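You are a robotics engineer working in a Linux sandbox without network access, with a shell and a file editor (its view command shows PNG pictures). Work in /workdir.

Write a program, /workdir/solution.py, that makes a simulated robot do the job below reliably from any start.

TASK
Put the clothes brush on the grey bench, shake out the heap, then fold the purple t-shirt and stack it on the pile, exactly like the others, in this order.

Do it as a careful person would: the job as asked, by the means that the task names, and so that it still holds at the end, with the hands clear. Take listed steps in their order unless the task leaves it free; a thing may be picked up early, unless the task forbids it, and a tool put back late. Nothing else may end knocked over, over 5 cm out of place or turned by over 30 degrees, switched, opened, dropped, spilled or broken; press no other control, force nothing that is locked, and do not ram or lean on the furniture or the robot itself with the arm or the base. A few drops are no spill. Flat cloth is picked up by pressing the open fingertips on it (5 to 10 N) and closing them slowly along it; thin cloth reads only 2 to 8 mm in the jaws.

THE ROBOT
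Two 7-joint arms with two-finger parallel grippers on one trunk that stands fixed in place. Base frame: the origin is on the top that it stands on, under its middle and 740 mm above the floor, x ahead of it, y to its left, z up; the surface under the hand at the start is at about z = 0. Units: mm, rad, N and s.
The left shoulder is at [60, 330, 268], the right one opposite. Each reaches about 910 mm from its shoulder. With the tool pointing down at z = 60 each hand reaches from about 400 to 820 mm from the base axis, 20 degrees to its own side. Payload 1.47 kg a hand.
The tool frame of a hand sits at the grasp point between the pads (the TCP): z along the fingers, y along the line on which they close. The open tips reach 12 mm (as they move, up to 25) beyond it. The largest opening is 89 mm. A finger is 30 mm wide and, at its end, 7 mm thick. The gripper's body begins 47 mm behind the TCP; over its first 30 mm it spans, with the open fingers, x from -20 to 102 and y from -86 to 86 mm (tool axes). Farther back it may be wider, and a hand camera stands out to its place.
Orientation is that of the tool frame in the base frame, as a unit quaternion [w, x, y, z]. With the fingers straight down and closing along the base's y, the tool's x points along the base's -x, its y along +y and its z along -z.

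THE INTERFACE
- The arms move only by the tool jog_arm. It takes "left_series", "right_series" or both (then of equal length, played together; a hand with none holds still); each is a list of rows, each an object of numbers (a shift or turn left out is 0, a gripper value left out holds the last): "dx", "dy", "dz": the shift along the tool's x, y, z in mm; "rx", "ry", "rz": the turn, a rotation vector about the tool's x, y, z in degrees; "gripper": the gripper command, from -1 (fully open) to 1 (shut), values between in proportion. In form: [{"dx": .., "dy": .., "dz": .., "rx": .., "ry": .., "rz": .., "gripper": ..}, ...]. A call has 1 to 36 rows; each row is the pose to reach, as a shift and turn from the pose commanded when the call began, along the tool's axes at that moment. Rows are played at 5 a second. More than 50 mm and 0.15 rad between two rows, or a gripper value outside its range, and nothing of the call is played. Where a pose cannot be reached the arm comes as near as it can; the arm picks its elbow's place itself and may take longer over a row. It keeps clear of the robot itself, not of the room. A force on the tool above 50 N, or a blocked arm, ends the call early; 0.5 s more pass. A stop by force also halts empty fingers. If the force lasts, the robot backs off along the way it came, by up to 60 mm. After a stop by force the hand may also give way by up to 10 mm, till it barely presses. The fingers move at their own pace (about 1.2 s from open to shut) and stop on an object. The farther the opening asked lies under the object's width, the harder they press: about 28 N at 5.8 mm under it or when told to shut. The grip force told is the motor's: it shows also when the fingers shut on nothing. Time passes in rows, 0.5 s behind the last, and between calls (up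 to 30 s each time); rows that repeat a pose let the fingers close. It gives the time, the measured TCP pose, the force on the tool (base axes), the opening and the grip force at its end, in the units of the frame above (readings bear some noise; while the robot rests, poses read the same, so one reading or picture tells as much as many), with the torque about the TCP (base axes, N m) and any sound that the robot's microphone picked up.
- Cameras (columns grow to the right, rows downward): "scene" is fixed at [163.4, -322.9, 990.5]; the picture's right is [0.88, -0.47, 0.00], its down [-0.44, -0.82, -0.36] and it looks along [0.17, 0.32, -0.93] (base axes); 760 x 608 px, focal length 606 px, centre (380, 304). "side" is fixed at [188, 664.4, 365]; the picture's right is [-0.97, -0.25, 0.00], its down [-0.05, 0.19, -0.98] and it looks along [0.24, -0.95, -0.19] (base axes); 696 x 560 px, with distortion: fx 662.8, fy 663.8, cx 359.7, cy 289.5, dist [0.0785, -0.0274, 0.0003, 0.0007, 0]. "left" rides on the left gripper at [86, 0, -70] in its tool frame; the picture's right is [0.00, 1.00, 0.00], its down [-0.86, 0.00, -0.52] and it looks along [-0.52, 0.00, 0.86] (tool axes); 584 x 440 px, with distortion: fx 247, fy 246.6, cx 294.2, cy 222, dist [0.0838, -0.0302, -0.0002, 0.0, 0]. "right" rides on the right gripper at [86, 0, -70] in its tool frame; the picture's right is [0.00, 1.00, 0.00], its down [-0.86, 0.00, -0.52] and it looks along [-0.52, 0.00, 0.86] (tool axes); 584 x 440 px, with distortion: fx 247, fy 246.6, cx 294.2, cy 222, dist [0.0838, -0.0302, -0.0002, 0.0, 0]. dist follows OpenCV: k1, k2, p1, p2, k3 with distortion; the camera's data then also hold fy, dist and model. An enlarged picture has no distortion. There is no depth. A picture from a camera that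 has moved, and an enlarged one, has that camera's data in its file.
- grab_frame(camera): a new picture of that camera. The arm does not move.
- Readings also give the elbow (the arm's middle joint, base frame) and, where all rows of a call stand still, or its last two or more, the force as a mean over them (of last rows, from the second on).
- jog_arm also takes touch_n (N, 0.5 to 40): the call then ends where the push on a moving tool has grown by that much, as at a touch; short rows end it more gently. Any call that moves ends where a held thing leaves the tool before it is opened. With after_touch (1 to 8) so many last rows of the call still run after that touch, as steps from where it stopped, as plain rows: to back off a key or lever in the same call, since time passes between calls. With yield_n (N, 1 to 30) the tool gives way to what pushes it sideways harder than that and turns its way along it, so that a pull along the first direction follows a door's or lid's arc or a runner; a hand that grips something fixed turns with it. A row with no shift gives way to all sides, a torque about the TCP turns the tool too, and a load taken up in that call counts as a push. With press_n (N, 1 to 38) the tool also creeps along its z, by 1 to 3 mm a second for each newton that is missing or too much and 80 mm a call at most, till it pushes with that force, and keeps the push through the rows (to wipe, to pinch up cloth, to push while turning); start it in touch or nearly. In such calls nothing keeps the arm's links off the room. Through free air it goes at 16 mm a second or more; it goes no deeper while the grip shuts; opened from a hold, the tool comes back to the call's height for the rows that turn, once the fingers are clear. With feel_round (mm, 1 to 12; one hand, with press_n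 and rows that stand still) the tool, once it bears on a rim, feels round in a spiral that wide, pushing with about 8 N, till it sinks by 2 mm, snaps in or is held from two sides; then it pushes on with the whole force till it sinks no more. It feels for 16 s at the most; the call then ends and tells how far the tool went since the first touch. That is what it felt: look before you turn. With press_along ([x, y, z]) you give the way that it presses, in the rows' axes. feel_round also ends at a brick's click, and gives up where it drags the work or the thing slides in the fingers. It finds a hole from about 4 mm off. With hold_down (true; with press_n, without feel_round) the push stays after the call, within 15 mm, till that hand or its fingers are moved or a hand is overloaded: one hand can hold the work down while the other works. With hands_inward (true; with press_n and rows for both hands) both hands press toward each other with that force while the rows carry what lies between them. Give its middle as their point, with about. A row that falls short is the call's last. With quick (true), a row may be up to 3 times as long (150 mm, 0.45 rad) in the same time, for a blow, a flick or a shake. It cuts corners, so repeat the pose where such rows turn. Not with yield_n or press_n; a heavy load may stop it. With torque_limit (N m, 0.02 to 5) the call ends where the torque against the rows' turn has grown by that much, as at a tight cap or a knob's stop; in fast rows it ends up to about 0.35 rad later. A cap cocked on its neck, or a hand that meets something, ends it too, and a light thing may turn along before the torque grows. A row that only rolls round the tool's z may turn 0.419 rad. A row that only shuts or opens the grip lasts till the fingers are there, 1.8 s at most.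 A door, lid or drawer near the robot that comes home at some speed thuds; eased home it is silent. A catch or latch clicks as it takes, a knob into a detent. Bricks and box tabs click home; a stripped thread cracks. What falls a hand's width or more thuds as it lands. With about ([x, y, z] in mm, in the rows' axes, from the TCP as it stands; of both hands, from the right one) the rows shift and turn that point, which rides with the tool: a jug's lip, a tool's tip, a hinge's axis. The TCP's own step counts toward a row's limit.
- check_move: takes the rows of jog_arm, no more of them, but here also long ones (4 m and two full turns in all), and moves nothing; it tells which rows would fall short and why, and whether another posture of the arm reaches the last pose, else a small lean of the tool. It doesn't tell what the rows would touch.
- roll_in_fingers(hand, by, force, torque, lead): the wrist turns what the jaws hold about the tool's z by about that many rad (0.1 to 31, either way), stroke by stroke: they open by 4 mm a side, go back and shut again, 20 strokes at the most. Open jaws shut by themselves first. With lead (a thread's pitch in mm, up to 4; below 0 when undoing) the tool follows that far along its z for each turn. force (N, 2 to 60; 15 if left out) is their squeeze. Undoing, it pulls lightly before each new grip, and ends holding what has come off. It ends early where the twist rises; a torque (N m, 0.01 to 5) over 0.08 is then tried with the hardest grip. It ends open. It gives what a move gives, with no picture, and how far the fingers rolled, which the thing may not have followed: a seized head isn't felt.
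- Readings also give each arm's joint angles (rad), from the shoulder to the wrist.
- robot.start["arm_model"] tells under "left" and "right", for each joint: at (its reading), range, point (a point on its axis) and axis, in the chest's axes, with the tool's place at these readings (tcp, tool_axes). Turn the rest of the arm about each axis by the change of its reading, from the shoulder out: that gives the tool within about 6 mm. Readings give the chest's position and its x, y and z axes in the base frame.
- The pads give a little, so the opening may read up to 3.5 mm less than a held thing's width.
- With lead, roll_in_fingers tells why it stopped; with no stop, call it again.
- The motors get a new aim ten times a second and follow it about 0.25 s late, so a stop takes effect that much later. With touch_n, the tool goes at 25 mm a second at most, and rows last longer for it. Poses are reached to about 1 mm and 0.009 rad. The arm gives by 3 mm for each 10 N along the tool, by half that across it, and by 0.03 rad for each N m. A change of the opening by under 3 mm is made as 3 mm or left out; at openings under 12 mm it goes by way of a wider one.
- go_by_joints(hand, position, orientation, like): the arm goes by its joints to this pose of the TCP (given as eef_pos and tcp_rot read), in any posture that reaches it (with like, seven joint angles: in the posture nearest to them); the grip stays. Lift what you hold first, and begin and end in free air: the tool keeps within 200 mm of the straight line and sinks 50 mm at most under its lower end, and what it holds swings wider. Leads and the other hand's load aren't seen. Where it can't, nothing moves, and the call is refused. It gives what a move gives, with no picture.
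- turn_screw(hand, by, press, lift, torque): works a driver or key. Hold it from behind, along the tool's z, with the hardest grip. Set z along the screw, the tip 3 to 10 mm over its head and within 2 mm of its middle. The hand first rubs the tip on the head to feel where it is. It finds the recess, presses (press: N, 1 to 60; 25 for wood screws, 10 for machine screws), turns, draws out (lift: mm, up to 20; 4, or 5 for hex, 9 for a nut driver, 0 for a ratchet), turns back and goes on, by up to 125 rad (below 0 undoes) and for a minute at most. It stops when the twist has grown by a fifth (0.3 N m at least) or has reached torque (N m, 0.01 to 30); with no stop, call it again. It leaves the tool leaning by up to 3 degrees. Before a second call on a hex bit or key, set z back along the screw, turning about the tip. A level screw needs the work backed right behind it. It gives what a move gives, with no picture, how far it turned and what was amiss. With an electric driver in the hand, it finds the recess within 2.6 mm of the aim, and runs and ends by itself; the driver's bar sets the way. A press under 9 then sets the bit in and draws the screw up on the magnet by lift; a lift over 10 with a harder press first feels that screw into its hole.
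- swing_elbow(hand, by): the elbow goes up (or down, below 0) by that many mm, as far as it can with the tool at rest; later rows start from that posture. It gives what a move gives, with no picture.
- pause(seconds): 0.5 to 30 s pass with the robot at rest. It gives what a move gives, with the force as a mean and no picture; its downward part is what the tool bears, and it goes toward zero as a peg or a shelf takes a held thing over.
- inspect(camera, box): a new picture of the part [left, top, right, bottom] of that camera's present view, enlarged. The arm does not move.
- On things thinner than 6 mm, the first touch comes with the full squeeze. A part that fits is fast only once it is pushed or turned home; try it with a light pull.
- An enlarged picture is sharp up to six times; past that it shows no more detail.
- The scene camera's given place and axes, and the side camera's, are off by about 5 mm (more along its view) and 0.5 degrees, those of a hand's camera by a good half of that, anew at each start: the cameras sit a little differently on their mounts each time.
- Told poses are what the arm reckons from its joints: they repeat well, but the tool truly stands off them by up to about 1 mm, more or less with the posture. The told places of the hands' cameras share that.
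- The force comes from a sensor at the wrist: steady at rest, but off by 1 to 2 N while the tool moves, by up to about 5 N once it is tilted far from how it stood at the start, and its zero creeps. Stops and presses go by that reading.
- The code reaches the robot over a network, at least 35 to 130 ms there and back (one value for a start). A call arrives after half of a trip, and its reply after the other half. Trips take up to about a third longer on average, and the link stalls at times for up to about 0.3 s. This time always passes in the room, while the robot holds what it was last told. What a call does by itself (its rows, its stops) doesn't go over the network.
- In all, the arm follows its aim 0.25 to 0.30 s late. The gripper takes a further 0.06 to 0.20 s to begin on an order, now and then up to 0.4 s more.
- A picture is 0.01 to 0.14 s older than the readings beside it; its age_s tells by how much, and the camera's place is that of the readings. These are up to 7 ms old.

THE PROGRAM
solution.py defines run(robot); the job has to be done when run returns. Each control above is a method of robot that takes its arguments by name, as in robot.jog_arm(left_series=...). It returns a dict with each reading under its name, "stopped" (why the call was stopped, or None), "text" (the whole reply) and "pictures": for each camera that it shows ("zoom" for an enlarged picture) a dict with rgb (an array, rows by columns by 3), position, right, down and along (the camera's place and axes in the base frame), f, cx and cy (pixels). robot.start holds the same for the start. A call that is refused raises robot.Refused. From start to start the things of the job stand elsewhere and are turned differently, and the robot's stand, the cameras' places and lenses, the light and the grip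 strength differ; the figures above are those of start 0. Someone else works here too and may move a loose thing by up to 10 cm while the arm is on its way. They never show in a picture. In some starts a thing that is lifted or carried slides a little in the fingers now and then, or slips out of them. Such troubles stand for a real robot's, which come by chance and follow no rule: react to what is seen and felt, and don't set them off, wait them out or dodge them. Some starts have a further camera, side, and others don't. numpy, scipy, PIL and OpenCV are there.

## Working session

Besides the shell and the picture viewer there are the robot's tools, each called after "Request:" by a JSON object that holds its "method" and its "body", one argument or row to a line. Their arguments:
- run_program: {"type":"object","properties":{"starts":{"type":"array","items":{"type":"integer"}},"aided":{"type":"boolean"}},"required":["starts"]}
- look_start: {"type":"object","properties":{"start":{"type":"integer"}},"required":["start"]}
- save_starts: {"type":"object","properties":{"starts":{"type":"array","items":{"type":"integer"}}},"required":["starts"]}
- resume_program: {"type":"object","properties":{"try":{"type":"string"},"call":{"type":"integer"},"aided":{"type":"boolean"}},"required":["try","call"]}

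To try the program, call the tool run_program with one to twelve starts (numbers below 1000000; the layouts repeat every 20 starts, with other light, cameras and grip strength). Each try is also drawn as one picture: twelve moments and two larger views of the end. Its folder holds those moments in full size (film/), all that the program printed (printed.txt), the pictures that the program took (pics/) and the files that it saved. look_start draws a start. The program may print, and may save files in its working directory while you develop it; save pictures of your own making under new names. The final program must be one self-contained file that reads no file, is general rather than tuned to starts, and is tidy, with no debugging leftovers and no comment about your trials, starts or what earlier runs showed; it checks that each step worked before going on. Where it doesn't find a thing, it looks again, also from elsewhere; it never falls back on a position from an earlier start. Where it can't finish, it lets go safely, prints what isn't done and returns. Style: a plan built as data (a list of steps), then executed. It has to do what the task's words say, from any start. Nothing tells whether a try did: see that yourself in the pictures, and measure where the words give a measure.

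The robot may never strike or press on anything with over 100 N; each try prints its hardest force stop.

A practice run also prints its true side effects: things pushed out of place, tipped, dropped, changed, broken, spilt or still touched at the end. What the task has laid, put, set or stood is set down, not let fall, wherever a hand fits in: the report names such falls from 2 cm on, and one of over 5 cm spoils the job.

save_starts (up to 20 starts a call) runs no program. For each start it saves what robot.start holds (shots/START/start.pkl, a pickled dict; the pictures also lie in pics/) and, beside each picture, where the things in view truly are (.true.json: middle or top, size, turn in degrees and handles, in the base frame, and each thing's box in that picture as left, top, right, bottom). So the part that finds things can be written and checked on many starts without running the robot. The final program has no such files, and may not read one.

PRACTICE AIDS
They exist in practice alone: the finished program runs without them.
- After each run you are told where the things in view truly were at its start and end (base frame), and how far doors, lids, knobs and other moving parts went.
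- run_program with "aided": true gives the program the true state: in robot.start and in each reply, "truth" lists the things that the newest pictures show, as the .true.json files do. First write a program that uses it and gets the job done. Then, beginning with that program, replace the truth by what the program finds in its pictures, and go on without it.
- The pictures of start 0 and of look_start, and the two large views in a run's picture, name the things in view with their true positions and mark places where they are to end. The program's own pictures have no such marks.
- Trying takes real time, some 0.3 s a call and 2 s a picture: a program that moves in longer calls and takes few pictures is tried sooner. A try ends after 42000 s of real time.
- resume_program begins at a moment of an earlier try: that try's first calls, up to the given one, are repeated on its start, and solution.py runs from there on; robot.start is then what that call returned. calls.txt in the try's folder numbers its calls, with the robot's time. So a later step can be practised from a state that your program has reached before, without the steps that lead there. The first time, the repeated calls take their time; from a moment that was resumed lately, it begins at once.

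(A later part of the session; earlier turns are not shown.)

```bash
cd /workdir && cat dev/p4.py
```

```text
# ---------------------------------------------------------------- the job

BRUSH_SIZE, BRUSH_HEIGHT = (122.0, 42.0), 30.0
TRAY_SIZE, TRAY_HEIGHT = (310.0, 230.0), 50.0
PILE_SEEN, PILE_HEIGHT = (340.0, 276.0), 44.0       # the pile's top, short of the collar's points
PACKET = (362.0, 284.0)                             # the folded shirt
PINCH_OPENING, TWO_LAYERS = 60.0, 3.35              # the jaws before a pinch, and on front and back of the shirt
PLEAT = 20.0                    # a fold comes to lie so far beyond the fingertips that laid it
HANG_X = 235.0                  # the shirt hangs clear of the arms' feet here
COLLAR_Y = 260.0                # the right hand still reaches the collar here
HEM_BITE = 38.0                 # so much of the hem goes between the fingers
HEM_SHORT = 85.0                # the hem is folded to so far short of the collar's points
OVERHANG = 127.0                # the folded shirt is carried so far from the collar's points
PRINT_TO_SHOULDERS = 207.0
SKIM = ((-126, 62, 43), (-55, 76, 35), (-12, 94, 29))       # from the shoulders, from the middle line, over the pile


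class Job:
    def __init__(self, robot):
        self.robot = robot
        self.arms = Arms(robot)
        self.room = self.pile = self.lane = self.hem_y = None
        self.tray_place = self.tray_home = None
        self.hold = self.fit = self.corner = self.seen = self.strip = self.packet = None
        self.stacked = False
        self.face_up = False        # known from an earlier sight of the print, which a flap may hide

    # ------------------------------------------------------------ looking

    def picture(self, hand):
        """A picture by a hand's camera, with points along the links that may stand in its way."""
        reply = self.robot.grab_frame(camera=hand)
        links = []
        for arm in HANDS:
            position, turn = self.arms.tcp(arm)
            joints = [SHOULDER[arm] * [1, 1, 0], SHOULDER[arm], self.arms.now[arm + "_elbow"], position - turn.apply([0, 0, 247])]
            for start, end in itertools.pairwise(joints + [position] * (arm != hand)):
                links += list(np.linspace(start, end, 8))
        return {**reply["pictures"][hand], "links": links}

    def look(self, places, z=340.0, heading=None):
        """Pictures from above a place for each hand named."""
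        paths = {}
        for hand, place in places.items():
            facing = outward(hand, place) if heading is None else heading
            offset = place - 84 * direction(facing) - SHOULDER[hand][:2]
            place = SHOULDER[hand][:2] + np.clip(length(offset) + 34, 340, 700) * direction(bearing(offset))
            paths[hand] = [{"z": max(self.arms.pose(hand)[2], min(z, 200))},
                           {"place": place, "z": z, "heading": facing, "lean": 22, **UPRIGHT, "opening": WIDE_OPEN}]
        self.arms.move(paths)
        return [self.picture(hand) for hand in places]

    def rest(self, *hands):
        """Move hands up and aside, out of the other one's way."""
        places = {"left": np.array([270.0, 590.0]), "right": np.array([300.0, max(-560.0, self.room.right + 160)])}
        self.arms.move({hand: [{"z": max(self.arms.pose(hand)[2], 160)},
                               {"place": places[hand], "z": 310, "heading": outward(hand, places[hand]), **UPRIGHT, "opening": WIDE_OPEN}]
                        for hand in hands})

    def work_with(self, hand):
        self.rest(*(other for other in HANDS if other != hand))
        return hand

    def find(self, what, hand, near, size, heights, tolerance=28):
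        """Find a thing by its colour and size, from above a place and else from around it."""
        for shift in ((0, 0), (20, 20), (-70, 70), (70, -70), (0, 150)):
            pictures = self.look({hand: near + shift})
            for top, lies_there in heights:
                view = View(pictures, top - 2, self.room)
                box = find_box(view, what, size, tolerance)
                if box and lies_there(box.middle):
                    return box, top
            near = patch_middle(view, what, near) if size[1] > 100 else near
        raise Trouble(f"the {what} is not in sight")

    def on_pile(self, place):
        return self.pile.distance(place) < 0

    def floor(self, place):
        return PILE_HEIGHT * self.on_pile(place)

    def see_shirt(self, z=5.0, heaped=False):
        """Look over the whole lane with both hands; again from elsewhere if a part was hidden."""
        middle, pictures = np.array([self.room.back - 220, self.hem_y + 335]), []
        for shift, apart in (([0, 0], 190), ([-130, 0], 260), ([-60, -260], 190)):
            pictures += self.look({hand: middle + shift + [0, SIDE[hand] * apart] for hand in HANDS}, heading=0)
            if heaped and len(pictures) < 4:
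                continue
            view = View(pictures, z, self.room, carve=heaped)
            if area(opened(view.mask("shirt"), 20)) > 15000 and Shirt(view).hidden < 60:
                break
        return Shirt(view)

    def find_pile(self, near):
        top, _ = self.find("pile", self.work_with("right"), near, PILE_SEEN, [(PILE_HEIGHT, lambda _: True)])
        self.pile = Box(top.middle, PACKET, top.angle)

    def survey(self):
        for hand in sorted(HANDS, key=lambda hand: -SIDE[hand] * self.arms.pose(hand)[1]):
            pose = np.array([415, 20 + 350 * SIDE[hand], 375, 0, 24, 0, 0.0])
            self.arms.unwind(hand, pose[:3], orientation(hand, pose))
        pictures = [self.picture(hand) for hand in HANDS]
        self.room = self.arms.room = find_room(View(pictures, 0.0, None))
        view = View(pictures, 0.0, self.room)
        ends = {"pile": self.room.right + 350, "tray": self.room.left - 200}
        rough = {what: patch_middle(view, what, np.array([self.room.back - 350, y])) for what, y in ends.items()}
        self.find_pile(rough["pile"])
        self.tray_place = rough["tray"]
        self.lane = (self.pile.corners()[:, 1].max() + 10, self.room.left - 5)
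        self.hem_y = max(self.lane[0] + 45, min(-130, self.room.left - 650))

    # ------------------------------------------------------------ the brush and the tray

    def grasp(self, hand, place, heading, z, opening, width):
        """Take a rigid thing from above."""
        self.arms.move({hand: [{"place": place, "z": max(z + 130, 220), "heading": heading, **UPRIGHT, "opening": opening},
                               {"z": z + 45, "speed": STEADY}]}, speed=STEADY)
        if not self.arms.move({hand: [{"z": z}]}, speed=5, touch_n=6):
            self.arms.move({hand: [{"opening": 0}, {}, {}]}, speed=SLOW)
            if width[0] < self.arms.gap(hand) < width[1]:
                self.arms.holding.add(hand)
                return
        self.arms.move({hand: [{"opening": opening}, {}, {"z": z + 120}]}, speed=STEADY)
        raise Trouble("the fingers did not close on the thing")

    def set_down(self, hand, z, opening):
        """Lower what the hand holds till it stands, at about z, and let go."""
        self.arms.move({hand: [{"z": min(z + 18, self.arms.pose(hand)[2])}]}, speed=SLOW)
        self.arms.move({hand: [{"z": max(z - 20, 3)}]}, speed=3, touch_n=2)
        self.arms.move({hand: [{"opening": opening}, {}, {}, {"z": z + 110}]}, speed=SLOW)

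    def find_brush(self, near):
        return self.find("brush", "right", near, BRUSH_SIZE,
                         [(PILE_HEIGHT + BRUSH_HEIGHT, self.on_pile), (BRUSH_HEIGHT, lambda _: True)], tolerance=22)

    def free_place(self):
        """A clear place for the brush, right of the pile, and its heading there."""
        view = View(self.look({"right": np.array([self.room.back - 230, max(self.pile.middle[1] - 230, self.room.right + 140)])}), 0.0, self.room)
        bare = opened(view.mask("bench"), 6)
        clearance = depth_map(closed(bare, 10) & (MAP[..., 0] < self.room.back) & (self.pile.distance(MAP) > 20))
        options = []
        for x, y, axis in itertools.product(np.arange(250, self.room.back - 90, 15),
                                            np.arange(self.room.right + 60, self.pile.middle[1] - 120, 15), (0, 45, 90, 135)):
            place = np.array([x, y])
            room = value_at(clearance, place + np.outer([-45, 0, 45], direction(axis))).min()
            options.append((min(room, 75) - self.pile.distance(place) / 10, room, place, heading_along("right", place, axis)))
        for _, room, place, heading in sorted(options, key=lambda option: -option[0]):
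            if room > 40 and self.room.strain("right", place, heading) == 0:
                return place, heading
        raise Trouble("the bench has no free place for the brush")

    def put_brush_on_bench(self):
        place, heading = self.free_place()
        brush, top = self.find_brush(self.pile.at(0, 70))
        z = top - BRUSH_HEIGHT + 6
        self.grasp("right", brush.middle, heading_along("right", brush.middle, brush.angle), z, 80, (26, 50))
        self.arms.move({"right": [{"z": PILE_HEIGHT + 24}, {"place": place, "heading": heading}]}, speed=SLOW)
        self.set_down("right", 6, 66)
        brush, top = self.find_brush(place)
        if top > BRUSH_HEIGHT or brush.middle[1] > self.pile.middle[1] or self.pile.distance(brush.corners()).min() < 5:
            raise Trouble("the brush does not lie clear of the pile")

    def parking_side(self):
        return 1 if self.room.left > 660 else -1

    def find_tray(self):
        hand = self.work_with("left" if self.tray_place[1] > -100 else "right")
        tray, _ = self.find("tray", hand, self.tray_place, TRAY_SIZE,
                            [(PILE_HEIGHT + TRAY_HEIGHT, self.on_pile), (TRAY_HEIGHT, lambda _: True)])
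        return Box(tray.middle, TRAY_SIZE, wrap(tray.angle, 45 * self.parking_side(), 180))

    def tray_grip(self, tray, goal):
        """The strain, the hand, the wall and the turn for carrying the tray by the middle of a long wall."""
        options = []
        for hand, side, half_turn in itertools.product(HANDS, (1, -1), (0, 180)):
            wall = side * (TRAY_SIZE[1] / 2 - 4)
            strain = sum(self.room.strain(hand, box.at(0, wall), box.angle + half_turn, z=60) for box in (tray, goal))
            options.append((strain - SIDE[hand] * side + half_turn / 90, hand, wall, half_turn))
        return min(options)

    def carry_tray(self, tray, goal):
        """The way leads round the foot of the arm that carries, and high over the shirt."""
        _, hand, wall, half_turn = self.tray_grip(tray, goal)
        foot, path = SHOULDER[self.work_with(hand)][:2], []
        ends = [(outward(hand, box.middle), length(box.middle - foot), box.angle, 230 if box.middle[0] > 280 else 120) for box in (tray, goal)]
        for around, radius, angle, z in np.linspace(*ends, 7):
            middle = np.clip(foot + radius * direction(around), [-200, self.room.right + 210], [self.room.back - 210, 1000])
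            path.append({"place": Box(middle, TRAY_SIZE, angle).at(0, wall), "z": z, "heading": angle + half_turn})
        path[0]["place"], path[-1]["place"] = tray.at(0, wall), goal.at(0, wall)
        self.grasp(hand, path[0]["place"], path[0]["heading"], self.floor(tray.middle) + 16, 45, (0.8, 8))
        self.arms.move({hand: [{"z": self.floor(tray.middle) + 50, "speed": SLOW}, *path]}, speed=40)
        self.set_down(hand, self.floor(goal.middle) + 16, 45)
        self.tray_place = goal.middle

    def bring_tray(self, tray, goal, relay):
        """Move the tray till it stands at the goal; by way of a relay place if no hand reaches both."""
        for _ in range(4):
            if length(tray.middle - goal.middle) < 20 and abs(tray.angle - goal.angle) < 10:
                return
            stops = [stop for stop in (goal, relay) if self.tray_grip(tray, stop)[0] < math.inf]
            if not stops:
                break
            self.carry_tray(tray, stops[0])
            tray = self.find_tray()
        raise Trouble("the tray does not get to its place")

    def park_tray(self):
        """The shirt needs the tray's place too, so the tray waits beside the foot of an arm."""
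        tray, side = self.find_tray(), self.parking_side()
        self.tray_home = self.tray_home or tray
        wall = np.array([[TRAY_SIZE[1] / 2, 590 * side + along] for along in np.linspace(-155, 155, 12)])
        x = next((x for x in np.arange(30.0, -10.0, -5.0) if self.pile.distance(wall + [x, 0]).min() > 45), -10.0)
        self.bring_tray(tray, Box(np.array([x, 590.0 * side]), TRAY_SIZE, 90.0 * side), Box(self.pile.at(0, 10), TRAY_SIZE, self.pile.angle))

    def return_tray(self):
        relay = Box(np.array([self.room.back - 330, max(self.lane[0] + 170, 0)]), TRAY_SIZE, 0.0)
        self.bring_tray(self.find_tray(), self.tray_home, relay)

    # ------------------------------------------------------------ handling cloth

    def easiest(self, hand, place, axis, freedom=90):
        """The strain and heading of the best pinch at a place, with the jaws closing about across an axis."""
        options = []
        for off in sorted(range(-freedom, freedom + 1, 15), key=abs):
            heading = heading_along(hand, place, axis + off)
            options.append((self.room.strain(hand, place, heading) + abs(off) / 3, heading))
        return min(options)

    def descend(self, heights):
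        """Lower the hands onto the cloth; near the pile's edge so slowly that a finger may meet it."""
        wary = any(abs(self.pile.distance(self.arms.pose(hand)[:2])) < 75 and z < PILE_HEIGHT for hand, z in heights.items())
        self.arms.move({hand: [{"z": max(z, (PILE_HEIGHT + 14) * wary)}] for hand, z in heights.items()}, speed=STEADY)
        if wary and self.arms.move({hand: [{"z": z}] for hand, z in heights.items()}, speed=5, touch_n=12):
            raise Trouble("a finger met the pile")

    def pinch(self, spots, top=5.0, opening=PINCH_OPENING):
        """Press the open fingertips on the cloth and close them along it. spots: hand -> (place, heading)."""
        if any(self.room.strain(hand, *spot) == math.inf for hand, spot in spots.items()):
            raise Trouble("the place to pinch is out of reach")
        self.arms.move({hand: [{"place": place, "z": top + 130, "heading": heading, **UPRIGHT, "opening": opening}]
                        for hand, (place, heading) in spots.items()})
        self.descend(dict.fromkeys(spots, top + 4))
        self.arms.move({hand: [{}, {"opening": 0}, {}] for hand in spots}, speed=STEADY, press_n=6)
        self.check_caught(spots)

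    def pinch_through(self, spots):
        """Pinch front and back together; a hand that got only one of them tries again, nearer to the other hand."""
        self.pinch(spots)
        middle, again = np.mean([place for place, _ in spots.values()], axis=0), {}
        for hand, (place, heading) in spots.items():
            nearer = place + 18 * direction(bearing(middle - place))
            if self.arms.gap(hand) < TWO_LAYERS and self.room.strain(hand, nearer, heading) < math.inf:
< truncated lines 256-506 >
...rough(spots)
        paths = {}
        for (hand, (grip, _)), radius, brush in zip(spots.items(), beyond, (120, 20)):
            way, start = 2 * radius - PLEAT - 8, self.arms.pose(hand)[:2]
            start += ((grip - start) @ across) * across
            paths[hand] = [{"place": start - share * way * across, "z": 16 + rise * (0.6 * radius - 5)}
                           for share, rise in ((0.03, 0.2), (0.25, 0.8), (0.55, 1.0), (0.85, 0.6), (1.0, 0.05))]
            paths[hand] += [{}, {"opening": 40}, {"z": 26}, {"place": np.maximum(start - (way + brush) * across, [225, -1000])}, {"z": 130}]
        self.arms.move(paths, speed=35)

    def check_strip(self):
        self.seen = self.see_shirt(z=8)
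        self.strip = self.seen.folded(90)
        self.check_shape(self.seen, self.strip, (675, PACKET[1]), (40, 24), 18)

    def check_shape(self, shirt, box, size, tolerance, stray):
        if (np.abs(np.subtract(box.size, size)) > tolerance).any():
            raise Trouble(f"the folded shirt measures {box.size[0]:.0f} by {box.size[1]:.0f} mm")
        if np.abs(box.local(shirt.edge)[:, 1]).max() > box.size[1] / 2 + stray:
            raise Trouble("a part of the shirt sticks out")

    def within_sides(self, box, along, inset):
        """For each hand how far across the folded shirt it grips; the left one takes the far side."""
        edge = box.local(self.seen.edge)
        beside = edge[np.abs(edge[:, 0] - along) < 55, 1]
        return {hand: np.median(beside[SIDE[hand] * beside < 0]) + SIDE[hand] * inset for hand in HANDS}

    def take_hem(self):
        self.find_pile(self.pile.middle)
        strip, edge = self.strip, self.strip.local(self.seen.edge)
        hem = edge[edge[:, 0] < 40 - strip.size[0] / 2]
        for hand, across in self.within_sides(strip, 85 - strip.size[0] / 2, 30).items():
            place = strip.at(hem[np.argsort(np.abs(hem[:, 1] - across))[:3], 0].min() + HEM_BITE, across)
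            self.scoop({hand: place}, strip.angle, HEM_BITE + 20, 7, 9)
            if self.arms.gap(hand) < 3:
                self.arms.move({hand: [{"z": 16, "opening": 34}, {}]}, speed=SLOW)
                self.scoop({hand: place}, strip.angle, HEM_BITE + 32, 7, 9)
            self.arms.move({hand: [{"z": 22, "tilt": 0, "slant": -12}]}, speed=SLOW)

    def see_collar(self, angle):
        """The middle of the strip at its collar's points, seen by the hands that hold up its hem; or None."""
        shirt = Shirt(View([self.picture("left")], 6.0, self.room, fingers_open=False))
        hands = self.arms.bar()[:2]
        edge, normals = turned(shirt.edge - hands, -angle), turned(shirt.normals, -angle)
        front = edge[(normals[:, 0] > 0.5) & (edge[:, 0] > 60) & (np.abs(edge[:, 1]) < 160)]
        if len(front) < 15:
            return None
        tip = np.sort(front[:, 0])[-2]
        sides = [edge[(side * normals[:, 1] > 0.85) & (side * edge[:, 1] > 80) & (np.abs(edge[:, 0] - tip + 85) < 35), 1] for side in (1, -1)]
        if min(map(len, sides)) < 3 or abs(np.median(sides[0]) - np.median(sides[1]) - self.strip.size[1]) > 40:
            return None
        return hands + turned([tip, np.mean([np.median(side) for side in sides])], angle)

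    def fold_hem_over(self):
        """The strip is drawn along till both hands will reach its collar; then its hem goes over in a low arc."""
        strip, z = self.strip, 145.0
        start, collar = self.arms.bar()[:2], strip.at(strip.size[0] / 2)
        pull = max(collar[1] - COLLAR_Y, 50)
        turn = np.array([max(start[0], 325 + 0.1 * pull + 0.7 * (150 - self.room.leeway("right"))), start[1] + 50 - pull])
        rise = (3 * start + turn) / 4
        extra = PILE_HEIGHT * (self.pile.distance(rise) < 40)
        angle = bearing(collar - turn)
        collar, along = collar - pull * direction(angle), direction(angle)
        self.arms.carry([{"z": 45 + extra, "speed": SLOW}, {"place": rise, "z": 90 + extra, "slant": -22},
                         {"place": turn, "z": z, "angle": angle - 90}])
        for before in (245, 205):
            self.arms.carry([{"place": collar - before * along, "slant": 0}, {}])
            if (seen := self.see_collar(angle)) is not None:
                break
        else:
            raise Trouble("the collar is not in sight")
        end = seen - (HEM_SHORT + HEM_BITE - 3) * along
        self.arms.carry([{"place": end - 80 * along, "z": z - 35}, {"place": end - 30 * along, "z": 62, "speed": SLOW},
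                         {"place": end, "z": 28, "speed": SLOW}, {}, {"opening": 30}, {},
                         {"place": end + 30 * along, "z": 46, "speed": SLOW}, {"z": 130}])
        self.packet = Box(seen - PACKET[0] / 2 * along, PACKET, angle)

    def check_packet(self):
        self.see_packet("left", self.packet.at(70))
        self.packet = self.seen.folded(self.packet.angle)
        self.check_shape(self.seen, self.packet, (PACKET[0] + 10, PACKET[1]), (25, 24), 15)

    def see_packet(self, hand, above):
        heights = 12 + PILE_HEIGHT * np.clip(1.2 - self.pile.distance(MAP) / 80, 0, 1)
        self.seen = Shirt(View(self.look({self.work_with(hand): above}, z=370), heights, self.room))

    def take_packet(self):
        """Each hand takes a pleat of a side that includes the edge of the hem."""
        self.find_pile(self.pile.middle)
        packet = self.packet
        along = packet.size[0] / 2 - OVERHANG
        spots = {hand: packet.at(along, across) for hand, across in self.within_sides(packet, along - 20, 18).items()}
        self.scoop(spots, packet.angle + 180, 86, 9, 22)

    def touch_down(self, width, z):
        """Where along the pile the laying starts: at its near end, as far as the right shoulder allows."""
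        for along in np.arange(-200, -130, 2.0):
            tips = np.array([self.pile.at(along, side * width / 2) for side in (1, -1)])
            margin = self.room.lean("left", [*tips[0], z, self.pile.angle + 90, 0, 0, 40])[1][0]
            if length(tips - SHOULDER["right"][:2]).min() > 118 and tips[:, 0].min() > 110 and margin >= 0:
                break
        return along

    def stack(self):
        """Hung by its open end and laid down away from the robot, the packet turns face up."""
        packet, pile = self.packet, self.pile
        bar, back = self.arms.bar(), -direction(packet.angle)
        hang = packet.size[0] - OVERHANG
        lifted = bar[:2] + 0.8 * hang * back + [0.9 * (150 - self.room.leeway("right")), 0]
        top, low, turn = PILE_HEIGHT + hang + 10, PILE_HEIGHT + 28, pile.angle + 180 - packet.angle
        start, end = self.touch_down(bar[5], top - 10), hang - PACKET[0] / 2 - 10
        turning_place = np.array([min(300, self.room.back - 380), lifted[1]])
        self.stacked = True
        self.arms.carry([{"z": 30, "slant": -12, "speed": SLOW}, {"place": bar[:2] + 50 * back, "z": 100, "slant": 0, "speed": SLOW},
                         {"place": lifted, "z": hang + 40},
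                         {"place": (lifted + turning_place) / 2, "z": top + 30, "angle": bar[4] + turn / 2, "slant": 28},
                         {"place": turning_place, "z": PILE_HEIGHT + 335, "angle": bar[4] + turn, "slant": 40},
                         {"place": np.maximum(pile.at(start), [260, -1000])}, {"place": pile.at(start), "speed": SLOW}, {}, {}])
        self.arms.carry([{"z": top + 10, "speed": SLOW}, {"place": pile.at(start + 6), "z": top - 10, "speed": SLOW},
                         {"place": pile.at(start + 95), "z": top - 90, "slant": 25, "speed": 35},
                         {"place": pile.at(end - 35), "z": low + 27, "slant": 5, "speed": 35},
                         {"place": pile.at(end), "z": low, "speed": SLOW}, {},
                         {"place": pile.at(end + 20), "z": low + 8, "slant": -10, "opening": 56}, {},
                         {"place": pile.at(end + 75), "z": low + 6, "speed": SLOW}, {"z": low + 100, "slant": 0}])

    def see_shoulders(self):
        """In the pile's axes: the point between the shoulders if they lay flat, as the print tells, and how far each one reaches."""
        self.see_packet("right", self.pile.middle)
        along, across = self.pile.local(self.seen.edge).T
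        printed = self.pile.local(self.seen.print)[:, 0]
        in_place = np.abs(printed + 50) < 75
        if area(in_place) < 1500:
            raise Trouble("the shirt does not lie face up on the pile")
        flat = np.array([np.median(printed[in_place]) + PRINT_TO_SHOULDERS, np.percentile(across[along > -20], [3, 97]).mean()])
        return flat, {side: np.mean([along[np.abs(across - flat[1] - side * out) < 10].max(initial=0) for out in (45, 65, 85, 105)])
                      for side in (1, -1)}

    def hover(self, place, side, opening):
        """Bring the right hand over a place by a shoulder, with both fingertips equally far from the shoulder's edge."""
        heading = heading_along("right", place, self.pile.angle + 20 * side)
        self.arms.move({"right": [{"place": place, "z": PILE_HEIGHT + 110, "heading": heading, **UPRIGHT, "opening": opening}]})

    def skim(self, flat, side):
        """Pass the fingertips just over a shoulder. That unrolls it, and leaves flat cloth alone."""
        first, *rest = ({"place": self.pile.at(*flat + [along, side * out]), "z": PILE_HEIGHT + height} for along, out, height in SKIM)
        self.hover(first["place"], side, 56)
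        self.arms.move({"right": [first, {}, *({**point, "speed": 14} for point in rest), {"z": PILE_HEIGHT + 110}]}, speed=STEADY)

    def draw(self, edge, side, by):
        """Press lightly on a shoulder near its edge and draw it along; the cloth takes back a part of the way."""
        start = self.pile.at(edge[0] - 30, edge[1] + 92 * side)
        self.hover(start, side, 40)
        self.arms.move({"right": [{"z": PILE_HEIGHT + 15}]}, speed=STEADY)
        self.arms.move({"right": [*[{}] * 4, {"place": start + (by + 10) * direction(self.pile.angle + 14 * side)}, {}]}, speed=8, press_n=3)
        self.arms.move({"right": [{"z": PILE_HEIGHT + 110}]}, speed=STEADY)

    def unroll(self):
        """The collar end rolls back as the shirt is laid."""
        for _ in range(4):
            flat, reach = self.see_shoulders()
            side = min(reach, key=reach.get)
            if reach[side] > flat[0] - 27:
                return
            self.skim(flat, side)

    def smooth(self):
        """Draw the shoulders in turn, till they are even and the shirt is as long as those on the pile."""
        for tolerance in (7, 7, 9, 9, 12, 12):
            flat, reach = self.see_shoulders()
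            near = np.percentile(self.pile.local(self.seen.edge)[:, 0], 3)
            goal = np.clip(max(reach.values()), 176 + np.clip(near + 180, -20, 14) / 2, 190)
            side = min(reach, key=reach.get)
            if reach[side] > goal - tolerance:
                return
            self.draw((reach[side], flat[1]), side, min(goal - reach[side], 45))
        self.see_shoulders()

    def check_pile(self):
        shirt = self.seen.folded(self.pile.angle)
        self.check_shape(self.seen, shirt, PACKET, (28, 25), 15)
        if np.abs(self.pile.local(shirt.corners()) - self.pile.local(self.pile.corners())).max() > 35:
            raise Trouble("the shirt does not lie square on the pile")
        if area(self.seen.print) < 450:
            raise Trouble("the shirt does not lie face up")

    # ------------------------------------------------------------ ending

    def let_go(self):
        """Put down whatever is held, open the hands above it, and part them one at a time."""
        hands = [hand for hand in HANDS if self.arms.opening[hand] < 25]
        self.arms.holding.clear()
        if hands:
            stages = [([{"z": min(130, *(self.arms.pose(hand)[2] for hand in hands))}], {"speed": STEADY}),
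                      ([{"z": 20}], {"speed": 5, "touch_n": 4}), ([{"opening": 60}, {}, {"z": 220}], {"speed": STEADY})]
            for path, options in stages:
                with contextlib.suppress(Trouble, self.robot.Refused):
                    self.arms.move(dict.fromkeys(hands, path), **options)
        for hand in ("left", "right", "left"):
            with contextlib.suppress(Trouble, self.robot.Refused):
                self.rest(hand)

    def clear_hands(self):
        self.rest(*HANDS)


@dataclass
class Step:
    name: str
    action: callable
    tries: int = 6
    back_to: tuple = ()         # where to go on after its failures, in turn; by default the step is repeated


SHAKE, SPREAD, STRIP = "shake out the heap", "spread the shirt", "check the folded sides"
PACK, UNROLL, TRAY = "check the folded shirt", "unroll the collar", "put the tray back"
PLAN = [
    Step("look over the bench", Job.survey, tries=3),
    Step("put the brush on the bench", Job.put_brush_on_bench),
    Step("make room", Job.park_tray, tries=4),
    Step(SHAKE, Job.shake_out),
    Step(SPREAD, Job.spread, tries=10, back_to=(SHAKE,)),
    Step("fold the first side", Job.fold_first_side, back_to=(SPREAD, SPREAD, SHAKE)),
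    Step("fold the second side", Job.fold_second_side, back_to=(SPREAD, SHAKE)),
    Step(STRIP, Job.check_strip, back_to=(SHAKE,)),
    Step("take the hem", Job.take_hem, back_to=(STRIP, STRIP, SHAKE)),
    Step("fold the hem over", Job.fold_hem_over, back_to=(SHAKE,)),
    Step(PACK, Job.check_packet, back_to=(SHAKE,)),
    Step("take the folded shirt", Job.take_packet, back_to=(PACK, PACK, SHAKE)),
    Step("stack it on the pile", Job.stack, back_to=(SHAKE,)),
    Step(UNROLL, Job.unroll, back_to=(UNROLL, SHAKE)),
    Step("smooth the shoulders", Job.smooth, back_to=(UNROLL, SHAKE)),
    Step("check the pile", Job.check_pile, back_to=(SHAKE,)),
    Step(TRAY, Job.return_tray, tries=3),
    Step("clear the hands", Job.clear_hands, tries=2),
]
PATIENCE = 1400.0               # seconds, after which the shirt is not shaken out anew


def run(robot):
    job = Job(robot)
    names = [step.name for step in PLAN]
    failures = dict.fromkeys(names, 0)
    index = 0
    while index < len(PLAN):
        step = PLAN[index]
        try:
            step.action(job)
            print(f"done: {step.name}")
            index += 1
        except (Trouble, robot.Refused, ValueError) as trouble:
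            print(f"could not {step.name}: {trouble}")
            if job.room:
                job.let_go()
            again = step.back_to[failures[step.name] % len(step.back_to)] if step.back_to else step.name
            failures[step.name] += 1
            if failures[step.name] < step.tries and (again != SHAKE or job.arms.now["clock"] < PATIENCE):
                index = names.index(again)
            else:
                closing = names.index(TRAY) if job.tray_home and index < names.index(TRAY) else len(PLAN)
                print("not done: " + ", ".join(names[index:closing]))
                index = closing
```

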